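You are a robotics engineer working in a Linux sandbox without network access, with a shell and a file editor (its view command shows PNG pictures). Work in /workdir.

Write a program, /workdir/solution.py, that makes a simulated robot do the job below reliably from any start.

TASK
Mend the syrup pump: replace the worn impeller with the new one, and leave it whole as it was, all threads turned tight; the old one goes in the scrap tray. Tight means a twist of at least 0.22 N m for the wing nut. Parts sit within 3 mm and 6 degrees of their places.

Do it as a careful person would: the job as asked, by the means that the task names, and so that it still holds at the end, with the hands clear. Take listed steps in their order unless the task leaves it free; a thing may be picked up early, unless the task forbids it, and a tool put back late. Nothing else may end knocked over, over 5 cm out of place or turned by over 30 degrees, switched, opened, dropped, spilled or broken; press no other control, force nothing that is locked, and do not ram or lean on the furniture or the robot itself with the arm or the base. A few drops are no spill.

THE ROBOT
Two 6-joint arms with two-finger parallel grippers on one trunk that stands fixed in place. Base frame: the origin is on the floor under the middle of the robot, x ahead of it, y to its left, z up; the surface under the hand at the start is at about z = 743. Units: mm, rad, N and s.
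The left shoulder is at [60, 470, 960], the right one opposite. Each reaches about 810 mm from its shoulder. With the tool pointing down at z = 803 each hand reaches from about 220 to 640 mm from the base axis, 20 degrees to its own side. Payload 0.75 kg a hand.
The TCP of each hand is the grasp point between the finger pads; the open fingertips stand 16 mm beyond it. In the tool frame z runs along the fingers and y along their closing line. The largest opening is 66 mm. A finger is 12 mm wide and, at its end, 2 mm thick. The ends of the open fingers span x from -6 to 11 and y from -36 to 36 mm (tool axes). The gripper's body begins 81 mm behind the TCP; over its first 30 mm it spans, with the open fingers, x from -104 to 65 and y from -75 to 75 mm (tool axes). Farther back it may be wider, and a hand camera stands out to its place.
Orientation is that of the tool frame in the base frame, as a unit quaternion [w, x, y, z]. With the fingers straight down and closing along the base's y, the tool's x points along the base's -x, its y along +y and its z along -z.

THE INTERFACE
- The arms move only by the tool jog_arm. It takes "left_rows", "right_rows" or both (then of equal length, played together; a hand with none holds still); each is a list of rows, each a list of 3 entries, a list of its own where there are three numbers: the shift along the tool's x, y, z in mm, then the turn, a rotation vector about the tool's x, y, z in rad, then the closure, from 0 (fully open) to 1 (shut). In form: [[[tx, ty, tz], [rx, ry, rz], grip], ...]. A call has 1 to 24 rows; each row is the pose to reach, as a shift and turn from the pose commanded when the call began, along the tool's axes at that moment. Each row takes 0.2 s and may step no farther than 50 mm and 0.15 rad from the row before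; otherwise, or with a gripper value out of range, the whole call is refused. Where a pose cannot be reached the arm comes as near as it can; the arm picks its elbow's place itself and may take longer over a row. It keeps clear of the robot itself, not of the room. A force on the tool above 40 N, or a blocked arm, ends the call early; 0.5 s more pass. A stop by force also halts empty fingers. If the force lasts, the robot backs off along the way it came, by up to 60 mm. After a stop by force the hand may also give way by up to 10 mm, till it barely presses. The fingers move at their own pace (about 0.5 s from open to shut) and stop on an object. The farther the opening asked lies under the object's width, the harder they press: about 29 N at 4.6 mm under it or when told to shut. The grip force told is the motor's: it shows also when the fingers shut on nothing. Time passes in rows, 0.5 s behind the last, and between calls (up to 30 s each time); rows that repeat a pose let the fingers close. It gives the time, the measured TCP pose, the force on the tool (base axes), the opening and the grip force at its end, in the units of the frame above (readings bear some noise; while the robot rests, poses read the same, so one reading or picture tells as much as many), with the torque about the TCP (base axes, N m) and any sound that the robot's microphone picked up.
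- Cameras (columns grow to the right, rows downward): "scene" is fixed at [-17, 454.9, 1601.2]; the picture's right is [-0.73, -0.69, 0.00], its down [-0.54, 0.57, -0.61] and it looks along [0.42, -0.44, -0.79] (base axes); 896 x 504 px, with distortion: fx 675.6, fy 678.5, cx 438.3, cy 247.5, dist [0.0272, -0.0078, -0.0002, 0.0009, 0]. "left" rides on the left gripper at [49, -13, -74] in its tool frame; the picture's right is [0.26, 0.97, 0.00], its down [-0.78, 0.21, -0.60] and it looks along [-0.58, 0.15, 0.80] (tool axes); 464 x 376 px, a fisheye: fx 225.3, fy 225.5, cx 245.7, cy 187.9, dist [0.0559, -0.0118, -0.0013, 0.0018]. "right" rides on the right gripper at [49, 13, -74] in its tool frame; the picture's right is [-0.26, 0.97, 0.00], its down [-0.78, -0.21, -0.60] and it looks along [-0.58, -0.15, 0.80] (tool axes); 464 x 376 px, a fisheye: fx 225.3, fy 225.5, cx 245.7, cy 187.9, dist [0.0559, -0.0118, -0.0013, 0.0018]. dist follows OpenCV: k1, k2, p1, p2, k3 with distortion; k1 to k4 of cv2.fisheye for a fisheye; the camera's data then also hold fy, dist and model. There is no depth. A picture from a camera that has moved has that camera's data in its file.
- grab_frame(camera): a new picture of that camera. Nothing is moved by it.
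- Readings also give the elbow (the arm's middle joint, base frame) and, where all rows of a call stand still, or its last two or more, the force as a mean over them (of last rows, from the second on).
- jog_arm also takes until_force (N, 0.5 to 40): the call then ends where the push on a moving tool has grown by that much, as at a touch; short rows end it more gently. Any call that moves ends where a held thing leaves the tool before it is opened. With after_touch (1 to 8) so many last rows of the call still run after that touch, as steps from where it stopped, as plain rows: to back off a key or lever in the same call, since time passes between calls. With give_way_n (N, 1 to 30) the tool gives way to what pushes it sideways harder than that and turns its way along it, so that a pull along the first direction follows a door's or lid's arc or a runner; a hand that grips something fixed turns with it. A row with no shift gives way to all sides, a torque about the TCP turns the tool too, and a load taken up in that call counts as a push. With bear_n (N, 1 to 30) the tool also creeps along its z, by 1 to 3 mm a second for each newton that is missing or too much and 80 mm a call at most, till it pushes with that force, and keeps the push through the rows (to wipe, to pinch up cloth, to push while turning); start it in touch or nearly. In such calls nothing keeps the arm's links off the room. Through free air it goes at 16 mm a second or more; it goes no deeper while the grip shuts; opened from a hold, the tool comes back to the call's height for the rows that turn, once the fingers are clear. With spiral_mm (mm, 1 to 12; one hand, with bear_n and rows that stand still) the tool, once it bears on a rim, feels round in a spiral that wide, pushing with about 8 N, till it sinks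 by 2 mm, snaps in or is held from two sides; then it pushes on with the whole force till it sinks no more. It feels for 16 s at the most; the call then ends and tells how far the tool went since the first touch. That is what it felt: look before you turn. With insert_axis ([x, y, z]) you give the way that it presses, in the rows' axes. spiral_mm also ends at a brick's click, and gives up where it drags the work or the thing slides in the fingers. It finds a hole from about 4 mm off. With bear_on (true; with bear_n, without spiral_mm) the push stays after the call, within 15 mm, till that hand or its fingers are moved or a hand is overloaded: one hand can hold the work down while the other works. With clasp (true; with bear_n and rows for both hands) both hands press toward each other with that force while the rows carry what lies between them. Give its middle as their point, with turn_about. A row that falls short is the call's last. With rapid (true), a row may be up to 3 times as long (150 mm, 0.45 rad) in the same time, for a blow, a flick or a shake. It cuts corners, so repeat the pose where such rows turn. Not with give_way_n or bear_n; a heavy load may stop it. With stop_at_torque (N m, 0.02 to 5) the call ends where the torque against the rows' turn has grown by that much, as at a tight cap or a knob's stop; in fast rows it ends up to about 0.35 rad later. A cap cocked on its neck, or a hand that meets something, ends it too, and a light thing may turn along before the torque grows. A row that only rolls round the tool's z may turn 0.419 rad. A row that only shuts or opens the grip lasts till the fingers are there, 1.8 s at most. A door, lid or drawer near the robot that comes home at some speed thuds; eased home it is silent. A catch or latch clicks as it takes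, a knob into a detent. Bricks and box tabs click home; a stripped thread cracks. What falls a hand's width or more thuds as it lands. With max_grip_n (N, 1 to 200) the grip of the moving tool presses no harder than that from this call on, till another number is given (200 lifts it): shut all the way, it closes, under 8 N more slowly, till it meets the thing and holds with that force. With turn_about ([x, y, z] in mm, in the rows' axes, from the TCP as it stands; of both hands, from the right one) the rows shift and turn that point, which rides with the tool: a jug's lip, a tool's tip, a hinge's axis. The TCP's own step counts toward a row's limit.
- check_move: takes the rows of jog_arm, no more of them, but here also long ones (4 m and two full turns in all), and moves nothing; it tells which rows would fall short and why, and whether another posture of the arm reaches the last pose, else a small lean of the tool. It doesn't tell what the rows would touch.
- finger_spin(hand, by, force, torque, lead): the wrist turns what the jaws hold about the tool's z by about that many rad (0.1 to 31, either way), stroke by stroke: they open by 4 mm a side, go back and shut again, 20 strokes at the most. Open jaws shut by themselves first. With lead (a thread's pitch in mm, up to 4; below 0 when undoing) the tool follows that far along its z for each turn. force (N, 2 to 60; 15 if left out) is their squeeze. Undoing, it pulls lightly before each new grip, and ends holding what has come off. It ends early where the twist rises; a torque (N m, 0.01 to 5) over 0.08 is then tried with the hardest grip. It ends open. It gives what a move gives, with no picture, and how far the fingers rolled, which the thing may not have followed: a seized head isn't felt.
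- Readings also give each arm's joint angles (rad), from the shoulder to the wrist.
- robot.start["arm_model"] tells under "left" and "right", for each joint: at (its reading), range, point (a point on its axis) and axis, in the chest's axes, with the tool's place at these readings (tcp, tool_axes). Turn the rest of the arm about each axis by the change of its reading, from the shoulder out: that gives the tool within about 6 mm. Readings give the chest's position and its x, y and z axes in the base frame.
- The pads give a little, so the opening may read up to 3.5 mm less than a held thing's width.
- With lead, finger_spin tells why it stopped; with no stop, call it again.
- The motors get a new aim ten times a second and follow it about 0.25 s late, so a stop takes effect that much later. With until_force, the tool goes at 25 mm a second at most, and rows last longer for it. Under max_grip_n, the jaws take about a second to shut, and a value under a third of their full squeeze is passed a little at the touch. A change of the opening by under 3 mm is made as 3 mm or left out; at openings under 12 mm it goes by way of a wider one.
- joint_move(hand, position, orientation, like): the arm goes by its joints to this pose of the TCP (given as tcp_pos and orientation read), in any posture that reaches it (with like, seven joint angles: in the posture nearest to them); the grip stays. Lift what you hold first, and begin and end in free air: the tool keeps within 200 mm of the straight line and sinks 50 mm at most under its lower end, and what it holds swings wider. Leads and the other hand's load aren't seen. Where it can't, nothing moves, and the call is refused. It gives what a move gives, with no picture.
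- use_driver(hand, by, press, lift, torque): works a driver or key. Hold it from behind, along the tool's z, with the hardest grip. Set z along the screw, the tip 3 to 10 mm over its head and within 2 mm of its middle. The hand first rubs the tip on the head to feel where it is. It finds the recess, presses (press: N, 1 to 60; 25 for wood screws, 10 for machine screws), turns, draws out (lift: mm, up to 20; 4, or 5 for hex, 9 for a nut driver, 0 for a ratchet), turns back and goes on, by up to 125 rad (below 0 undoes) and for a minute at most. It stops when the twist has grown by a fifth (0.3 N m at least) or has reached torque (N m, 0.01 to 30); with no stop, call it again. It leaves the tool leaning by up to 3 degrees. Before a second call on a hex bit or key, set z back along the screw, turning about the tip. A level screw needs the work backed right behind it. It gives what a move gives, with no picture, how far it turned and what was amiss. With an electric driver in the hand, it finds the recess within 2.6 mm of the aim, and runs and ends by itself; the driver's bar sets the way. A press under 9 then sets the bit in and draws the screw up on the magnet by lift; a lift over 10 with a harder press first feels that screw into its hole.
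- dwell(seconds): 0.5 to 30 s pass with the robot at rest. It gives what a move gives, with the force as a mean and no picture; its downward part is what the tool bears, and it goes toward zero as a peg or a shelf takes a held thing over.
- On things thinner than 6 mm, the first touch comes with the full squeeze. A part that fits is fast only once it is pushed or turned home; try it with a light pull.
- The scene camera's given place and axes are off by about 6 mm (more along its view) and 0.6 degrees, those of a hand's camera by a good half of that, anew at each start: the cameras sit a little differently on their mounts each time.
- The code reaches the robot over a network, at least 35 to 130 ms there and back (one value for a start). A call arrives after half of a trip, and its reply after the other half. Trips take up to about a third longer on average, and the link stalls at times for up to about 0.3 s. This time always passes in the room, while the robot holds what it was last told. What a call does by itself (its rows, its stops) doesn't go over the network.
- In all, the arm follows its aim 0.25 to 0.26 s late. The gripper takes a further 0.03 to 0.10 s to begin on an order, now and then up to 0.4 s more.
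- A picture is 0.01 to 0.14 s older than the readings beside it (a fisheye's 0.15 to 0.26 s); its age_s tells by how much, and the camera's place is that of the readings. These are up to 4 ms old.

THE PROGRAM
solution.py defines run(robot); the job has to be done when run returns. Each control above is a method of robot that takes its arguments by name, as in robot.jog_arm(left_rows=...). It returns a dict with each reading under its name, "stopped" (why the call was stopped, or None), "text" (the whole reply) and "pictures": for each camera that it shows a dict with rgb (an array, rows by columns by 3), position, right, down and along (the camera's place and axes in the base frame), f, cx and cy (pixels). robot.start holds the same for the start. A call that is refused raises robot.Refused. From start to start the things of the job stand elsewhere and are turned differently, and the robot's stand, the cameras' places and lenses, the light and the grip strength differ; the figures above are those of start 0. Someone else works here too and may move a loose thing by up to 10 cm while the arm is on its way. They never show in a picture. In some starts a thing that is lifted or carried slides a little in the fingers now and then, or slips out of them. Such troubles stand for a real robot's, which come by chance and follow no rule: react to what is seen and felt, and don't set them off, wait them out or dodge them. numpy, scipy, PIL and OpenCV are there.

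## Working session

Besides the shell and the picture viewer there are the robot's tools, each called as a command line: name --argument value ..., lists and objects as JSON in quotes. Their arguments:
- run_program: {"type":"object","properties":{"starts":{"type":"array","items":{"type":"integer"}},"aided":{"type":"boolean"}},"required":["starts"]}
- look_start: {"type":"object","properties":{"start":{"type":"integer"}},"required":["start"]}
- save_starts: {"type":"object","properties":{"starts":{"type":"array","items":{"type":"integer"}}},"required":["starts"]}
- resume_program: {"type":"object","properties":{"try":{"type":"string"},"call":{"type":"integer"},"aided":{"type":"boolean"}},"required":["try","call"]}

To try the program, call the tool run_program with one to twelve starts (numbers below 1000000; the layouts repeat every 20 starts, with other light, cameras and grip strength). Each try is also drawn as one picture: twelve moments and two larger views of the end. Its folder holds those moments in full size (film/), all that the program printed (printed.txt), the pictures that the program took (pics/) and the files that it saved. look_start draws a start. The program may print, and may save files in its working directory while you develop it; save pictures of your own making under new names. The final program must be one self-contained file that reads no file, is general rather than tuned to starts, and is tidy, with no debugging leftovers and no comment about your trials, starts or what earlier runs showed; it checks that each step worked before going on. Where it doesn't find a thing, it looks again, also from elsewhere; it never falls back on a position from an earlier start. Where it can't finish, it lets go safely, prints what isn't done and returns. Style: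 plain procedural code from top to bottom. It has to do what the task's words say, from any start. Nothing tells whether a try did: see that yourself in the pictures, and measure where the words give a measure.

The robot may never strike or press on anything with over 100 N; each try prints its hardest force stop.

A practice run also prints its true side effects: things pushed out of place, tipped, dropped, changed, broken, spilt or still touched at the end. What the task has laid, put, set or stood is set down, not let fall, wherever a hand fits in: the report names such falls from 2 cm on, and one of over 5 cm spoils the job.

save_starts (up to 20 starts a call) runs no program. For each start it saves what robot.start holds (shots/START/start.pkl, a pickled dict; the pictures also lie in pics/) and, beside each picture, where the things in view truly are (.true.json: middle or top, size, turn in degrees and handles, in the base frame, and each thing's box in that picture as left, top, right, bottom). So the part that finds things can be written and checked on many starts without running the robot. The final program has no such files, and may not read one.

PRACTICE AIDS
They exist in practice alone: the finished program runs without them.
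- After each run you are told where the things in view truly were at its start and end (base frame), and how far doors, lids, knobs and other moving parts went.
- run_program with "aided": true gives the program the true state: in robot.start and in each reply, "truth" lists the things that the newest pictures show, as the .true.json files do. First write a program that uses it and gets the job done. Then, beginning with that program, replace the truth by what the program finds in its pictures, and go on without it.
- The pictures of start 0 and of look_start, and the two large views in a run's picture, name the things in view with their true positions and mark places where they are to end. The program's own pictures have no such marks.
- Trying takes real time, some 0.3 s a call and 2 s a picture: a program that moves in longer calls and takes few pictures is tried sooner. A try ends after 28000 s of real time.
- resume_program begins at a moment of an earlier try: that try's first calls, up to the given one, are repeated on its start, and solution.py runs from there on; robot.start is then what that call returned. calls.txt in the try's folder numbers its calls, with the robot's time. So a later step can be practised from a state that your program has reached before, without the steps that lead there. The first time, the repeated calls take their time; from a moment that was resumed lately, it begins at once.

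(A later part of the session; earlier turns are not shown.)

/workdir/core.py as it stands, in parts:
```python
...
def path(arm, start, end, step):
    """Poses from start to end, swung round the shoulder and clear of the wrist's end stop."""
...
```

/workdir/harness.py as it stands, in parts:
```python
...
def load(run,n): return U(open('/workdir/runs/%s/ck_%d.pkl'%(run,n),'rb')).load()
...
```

View /workdir/tmp/a.png

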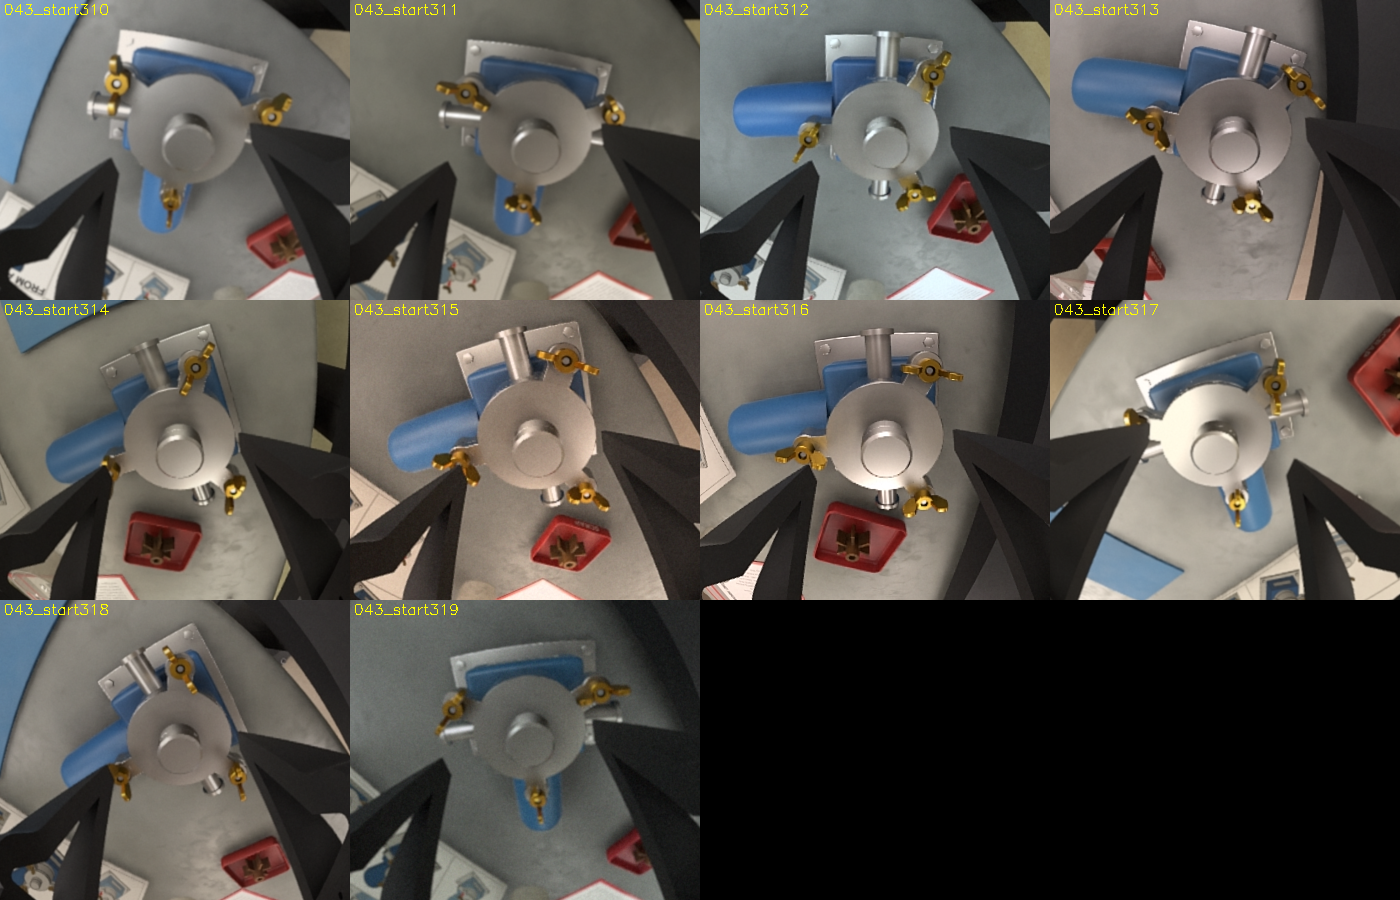

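View /workdir/runs/043_start319/film.png

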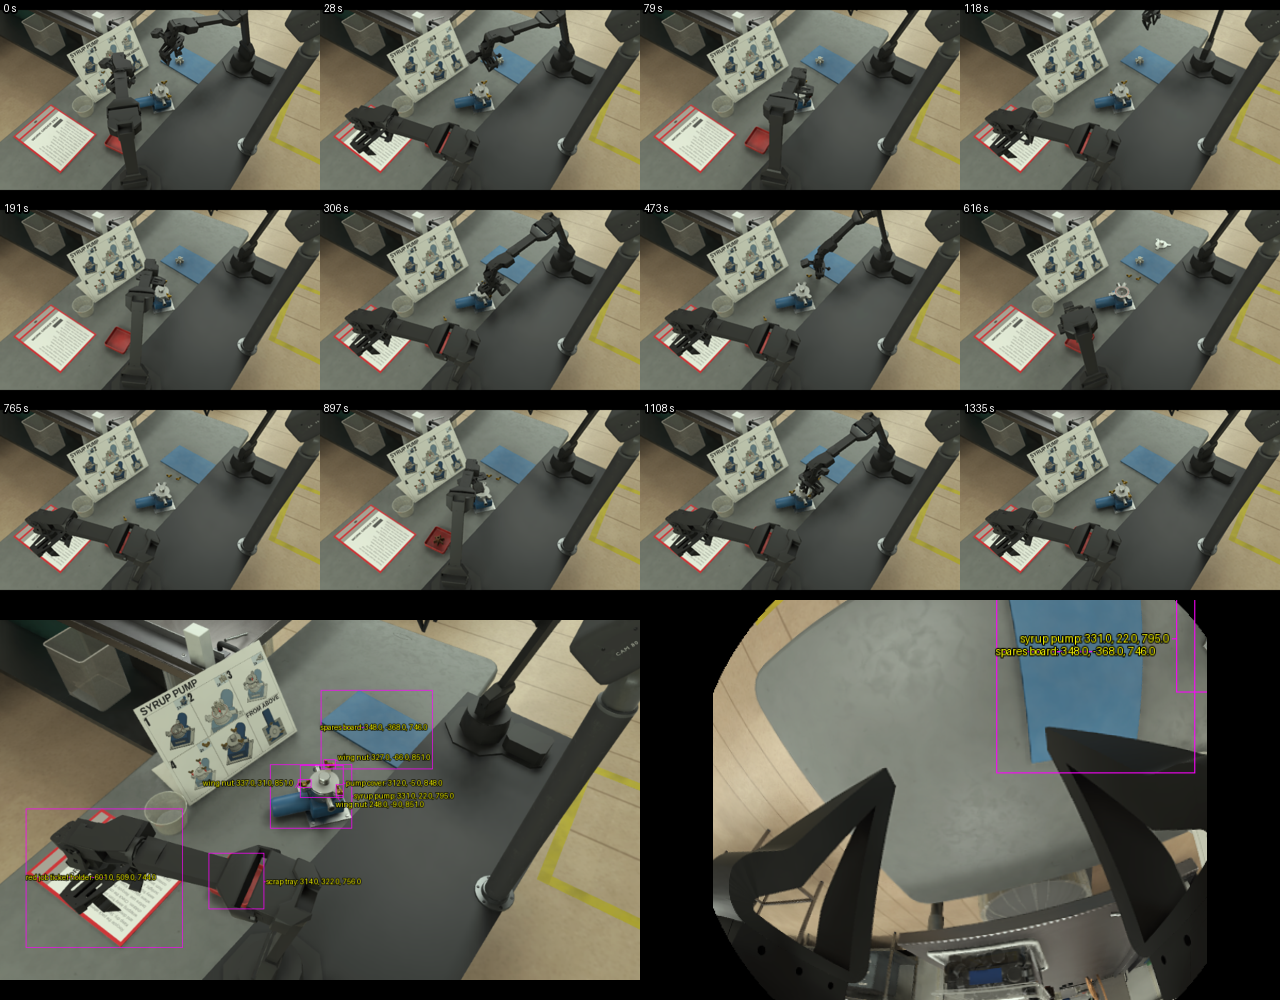

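```bash
cd /workdir && cat runs/043_start311/pics/$(ls runs/043_start311/pics | grep json | sed -n 40p); echo; python - <<'E'
import glob,json,os,numpy as np
for d in sorted(glob.glob('runs/04[23]*')):
    s=''
    for f in sorted(glob.glob(d+'/pics/*.json'))[3:]:
        j=json.load(open(f)); n=os.path.basename(f)[:-5].split('_')[1]
        z=j['position'][2]
        s+= 'S' if n=='scene' else (n[0].upper() if z>975 else n[0])
    print(d[-3:],len(s),s)
E
python - <<'E'
import glob,cv2,numpy as np,os
fs=[f for f in sorted(glob.glob('/workdir/runs/043_start311/pics/*.png')) if 'scene' not in f][28:]
T=[]
for f in fs:
    im=cv2.resize(cv2.imread(f)[40:340,70:420],(154,132),interpolation=cv2.INTER_AREA); cv2.putText(im,os.path.basename(f)[:5],(2,12),0,0.42,(0,255,255),1); T.append(im)
while len(T)%12: T.append(T[0]*0)
cv2.imwrite('/workdir/tmp/b.png',np.vstack([np.hstack(T[i:i+12]) for i in range(0,len(T),12)]))
E
```

```text
{"position": [335.3, -343.3, 899.9], "right": [-0.168, 0.9858, -0.0065], "down": [0.7776, 0.1366, 0.6138], "along": [0.6059, 0.098, -0.7895], "f": 225.3, "cx": 245.7, "cy": 187.9, "fy": 225.5, "dist": [0.0559, -0.0118, -0.0013, 0.0018], "model": "fisheye", "age_s": 0.195}
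300 127 SRSRSRRRRRRRRRLLLLLLLLLLLLRRRRLlllllllllLlllllllllLllllllllllLLLlllLLLLLlllrrrrllllLlLllLllllllllllllLllllllllllllLlllllllllllL
301 139 SRSRSRRRRRRRRRLLLLLLLLRRRRRrrrrrrrrrrRrrrrrrrrrrrrrrrrrrrrrrRRRrrrLLLLRrrLLllllrrRrrrrrRrrrrrrrrrrrrrrrrrrrrrrrrrrrrrrrrrrrrrrrrrrrrrrrrrrR
302 130 SRSRSRRRRRRRRRLLLLLlLLRRRRRrrrrrrrrRrrrrrrrrrrRrrrrrrrrrrRRRrrrLLLLrrrLLllllrrRrrrrrRrrrrrrrrrrrrrrrrrrrrrrrrrrrrrrrrrrrrrrrrrrrrR
303 121 SRSRSRRRRRRRRRRLLLLLLLLRRRRRrrrrrrrrrRrrrrrrrrrRrrrrrrrRRRrrrLLLLLlllrrRRRrrrRrRrrRrrrrrrrrrrrrRrrrrrrrrrrrrrRrrrrrrrrrrR
304 123 SRSRSRRRRRrrRRLLLLllLlRRRRrrrrrrrrrrrrrrrrrrrrrrrrrrrrrrRRRrrrLLLLrrrLLllllrrRrrrrrRrrrrrrrrrrrrrrrrrrrrrrrrrrrrRrrrrrrrrrR
305 147 SRSRSRRRRRRRRRLLLLLLLLRRRRRrrrrrrrrrrrrrRrrrrrrrrrrrrrRrrrrrrrrrrRRRrrrLLLLRrrLLllllrrRrrrrrRrrrrRrrrrrrrrrrrrrrrrRrrrrrrrrrrrrrrrrRrrrrrrrrrrrrrrR
306 120 SRSRSRRRRRRRRRLLLLLLLLLLRRRRRrrrrrrrRrrrrrrrrrRrrrrrrrrRRRrrrLLLLRrrLLllllrrRRrrrrRrRrrRrrrrrrrrrrrRrrrrrrrrrrRrrrrrrrrR
307 126 SRSRSRRRRRRRRRLLLLLlLLRRRRRrrrrrrrrrRrrrrrrrRrrrrrrrrrRRRrrrLLLLRrrLLllllrrRrrrrrRrrrrrrrrrrrrrrrrrRrrrrrrrrrrrrrRrrrrrrrrrrrR
308 139 SRSRSRRRRRRrRRLLLLllLlRRRRrrrrrrrrrrrrrrrrrrrrrrRrrrrrrrrrrrRRRrrrLLLLrrrLLllllrrRrrrrrrrrrrrrrrrrrrrrrrrrrRrrrrrrrrrrrrrrrrrrrrrrrrrrrrrrR
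309 133 SRSRSRRRRRRRRRLLLLLlLLRRRRRrrrrrrrrrRrrrrrrrrrrRrrrrrrrrrRRRrrrLLLLRrrLLllLLllllrrRrrrrrRrrrrrrrrrrrrrrrrrrrrrrrrrrrrrrrRrrrrrrrrrrRR
310 137 SRSRSRRRRRRRRRLLLLLLLLRRRRrrrrrrrrrRrrrrrrrrrrrRrrrrrrrrrrrRRRrRRRrrrLLLLRrrLLllllrrRrrrrrRrrrrRrrrrrrrrrrrrrRrrrrrrrrrrrrrrRrrrrrrrrrrrR
311 131 SRSRSRRRRRRRRRLLLLLlLLRRRRrrrrrrrrrrrrrrrrrrrrrrrrrrrrrrrrRRRrrrLLLLrrrLLllllrrRrrrrrRrrrrrrrrrrrrrrrrrrrrrrrrrrrrrrrrrrrrrrrrrrrrR
312 139 SRSRSRRRRRRRRRLLLLLLLLRRRRRrrrrrrrrrrrrrRrrrrrrrrrrrrrRrrrrrrrrrrrRRRrrrLLLLRrrLLllllrrRrrrrrRrrrrrrrrrrrrrrrrrrrrrrrrrrrrrrrrRrrrrrrrrrrrR
313 132 SRSRSRRRRRRRRRLLLLLLLLRRRRRrrrrrrrrrrRrrrrrrrrrrRrrrrrrrrrRRRrrrLLLLRrrLLlRRllllrrRrrrrrRrrrrRrrrrrrrrrrrrRrrrrrrrrrrrrRrrrrrrrrrrRR
314 131 SRSRSRRRRRRRRRLLLLLlLLLRRRRRrRrrrrrrrRrrrrrrrrRrrrrrrrRRRrrrLLLLrrrLLlLLllllrrRrrrrrRrrrrRrrrrrrrrrrrrrRrrrrrrrrrrrrrRrrrrrrrrrrrRR
315 152 SRSRSRRRRRRrRRLLLLllLLLRRRRrrrrrrrrrrrrrrrrrrrrrrrrrrrrrrrrrrrrrrrrrrrrRRRrrrLLLLrrrLLllllrrRrrrrrRrrrrrrrrrrrrrrrrrrrrrrrrrrrrrrrrrrrrrrrrrrrrrrrrrrrrR
316 122 SRSRSRRRRRRrRRLLLLLlLLRRRRrrrrrrrrrrrrrrrrrRrrrrrrrrRRRrrrLLLLrrrLLllllrrrrrrrrrrrrrrrrrrrrrrrrRrrrrrrrrrrrrrrrRrrrrrrrrRR
317 149 SRSRSRRRRRrrRrLLLLllLlLLLLRRRRrrRRrRRrrRRlllllllllllllllllllllllllllllllllLLllllLLLLllllrrrrllllllllllllllllllllllllllllllllllllllllllllllllllllllllL
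318 123 SRSRSRRRRRRrRRLLLLllLlRRRRRrrrrrrrRrrrrrrrrrrrrrrrrRRRrrrLLLLrrrLLllllrrRrrrrrRrrrrRrrrrrrrrrrrrrrrrrrrrrrrrrrRrrrrrrrrrrrR
319 124 SRSRSRRRRRRrRRLLLLllLlLLLLRRRRllllllllllRrRrrrrrrRrrrrrrrRRRrrrLLLLllllrrRrrrrrRrrllllllllllllrRRrrrrrrrrrrrrrrrrrrrrrrrrrrR
```

View /workdir/tmp/b.png

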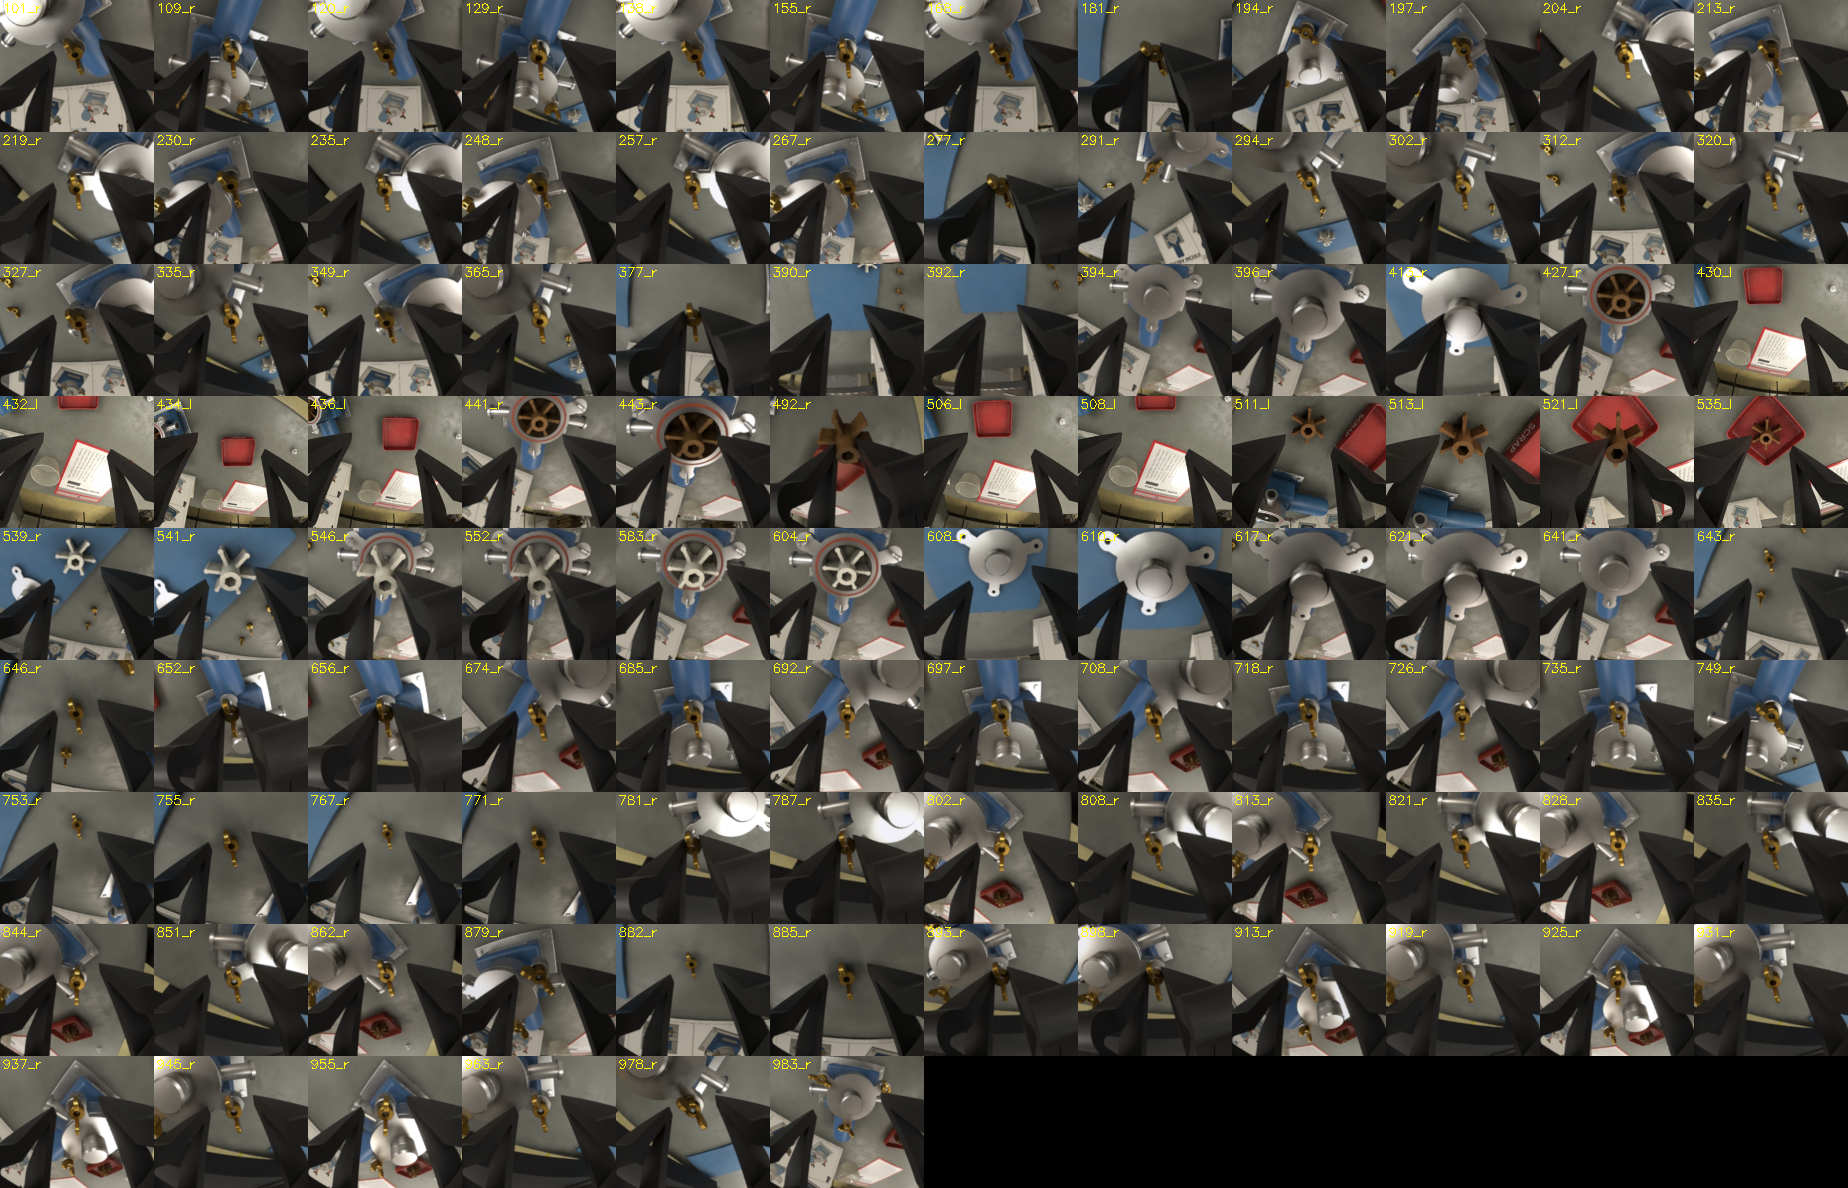

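```bash
cd /workdir && python - <<'E'
import glob,cv2,numpy as np,os,json
R=[]
for run,a in (('042_start309',69),('043_start313',70),('043_start314',66),('043_start310',58),('043_start317',28),('043_start317',72)):
    fs=sorted(glob.glob('/workdir/runs/%s/pics/*.png'%run))[3:][a:a+12]; T=[]
    for f in fs:
        im=cv2.resize(cv2.imread(f)[20:340,50:440],(160,132),interpolation=cv2.INTER_AREA); cv2.putText(im,run[-3:]+' '+os.path.basename(f)[:5],(2,12),0,0.42,(0,255,255),1); T.append(im)
    R.append(np.hstack(T))
cv2.imwrite('/workdir/tmp/b.png',np.vstack(R))
for n in (753,755,767,771):
    print(n,json.load(open(glob.glob('/workdir/runs/043_start311/pics/%d_*.json'%n)[0]))['position'])
L=open('/workdir/runs/043_start311/calls.txt').read().splitlines()
g=[i for i,l in enumerate(L) if 'grab' in l]
fs=sorted(glob.glob('/workdir/runs/043_start311/pics/*.png'))[3:]
k=[os.path.basename(f)[:3] for f in fs].index('753')
print(' | '.join(L[g[k]-2:g[k+4]+1]))
E
```

```text
753 [277.8, -352.9, 889.5]
755 [275.7, -354.0, 839.6]
767 [272.0, -353.5, 881.8]
771 [274.2, -346.7, 841.1]
694 1084.4 s jog_arm | 695 1086.9 s jog_arm | 696 1087.0 s grab_frame | 697 1089.3 s jog_arm | 698 1089.3 s grab_frame | 699 1090.5 s jog_arm | 700 1091.5 s jog_arm | 701 1092.5 s jog_arm | 702 1093.5 s jog_arm | 703 1094.4 s jog_arm | 704 1095.2 s jog_arm | 705 1096.3 s jog_arm | 706 1097.2 s jog_arm | 707 1099.4 s jog_arm | 708 1101.2 s jog_arm | 709 1101.3 s grab_frame | 710 1103.5 s jog_arm | 711 1104.5 s jog_arm | 712 1105.4 s jog_arm | 713 1105.5 s grab_frame | 714 1106.7 s jog_arm | 715 1107.7 s jog_arm | 716 1108.7 s jog_arm | 717 1109.7 s jog_arm | 718 1110.7 s jog_arm | 719 1111.6 s jog_arm | 720 1113.5 s jog_arm | 721 1118.9 s jog_arm | 722 1121.5 s jog_arm | 723 1121.5 s grab_frame
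```

View /workdir/tmp/b.png

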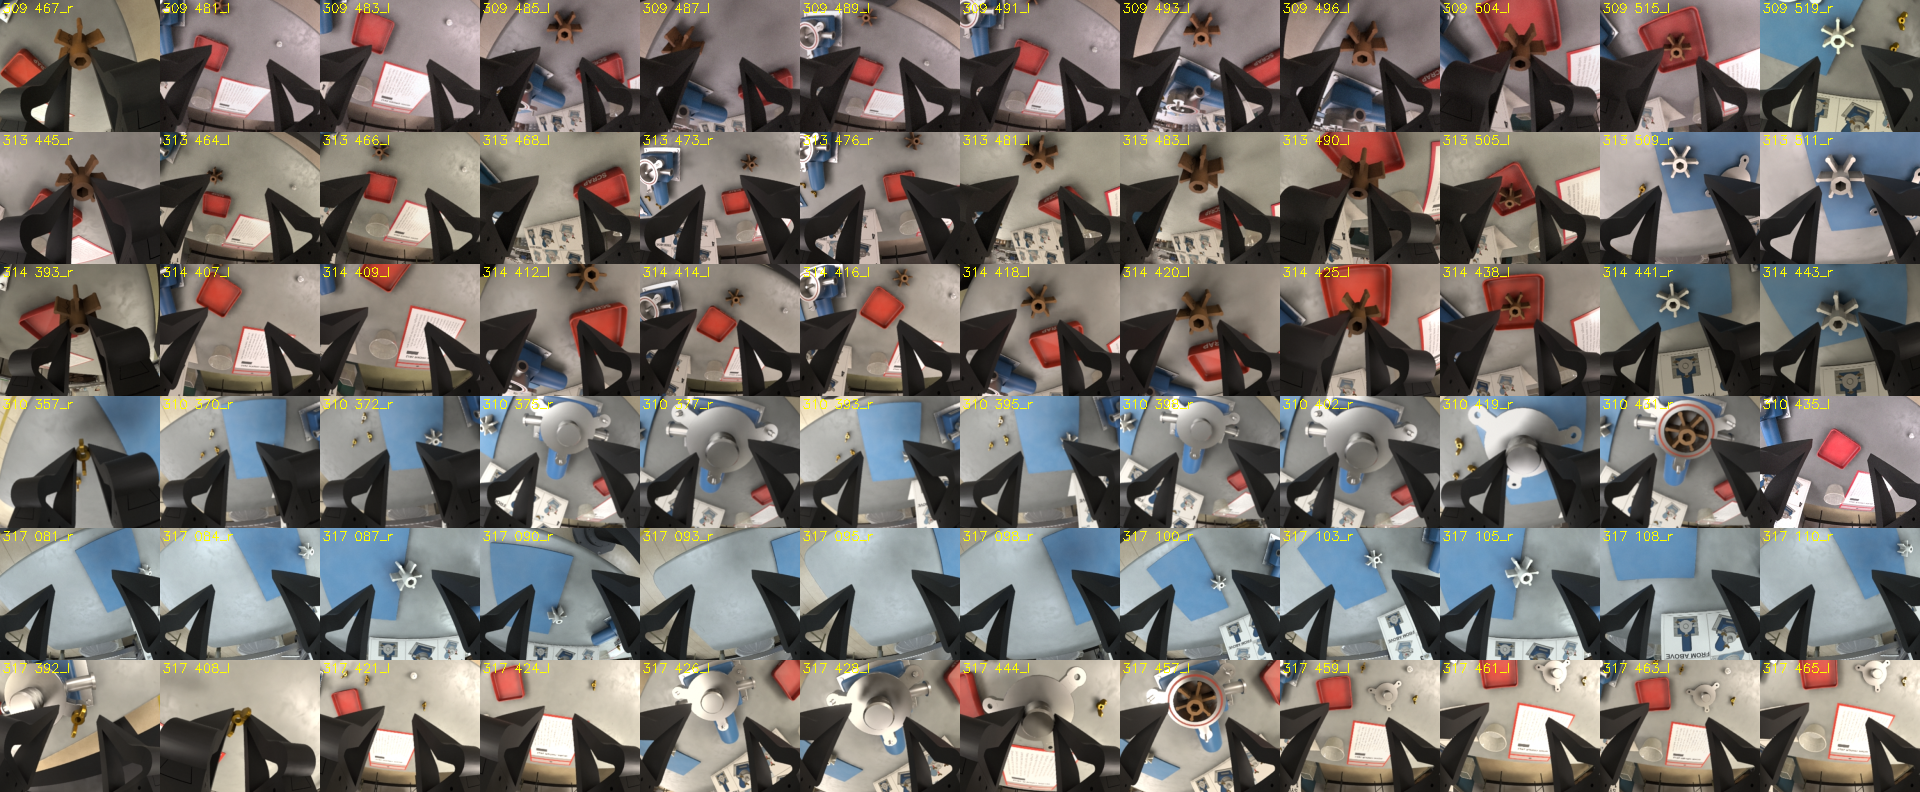

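```bash
cd /workdir && cmp solution.py runs/043_start319/solution.py && cmp solution.py runs/042_start300/solution.py && echo "solution.py is the file of the last 20 tries"; grep -ciE "harness|sys\.path|imwrite|\.json" solution.py
```

```text
solution.py is the file of the last 20 tries
0
```

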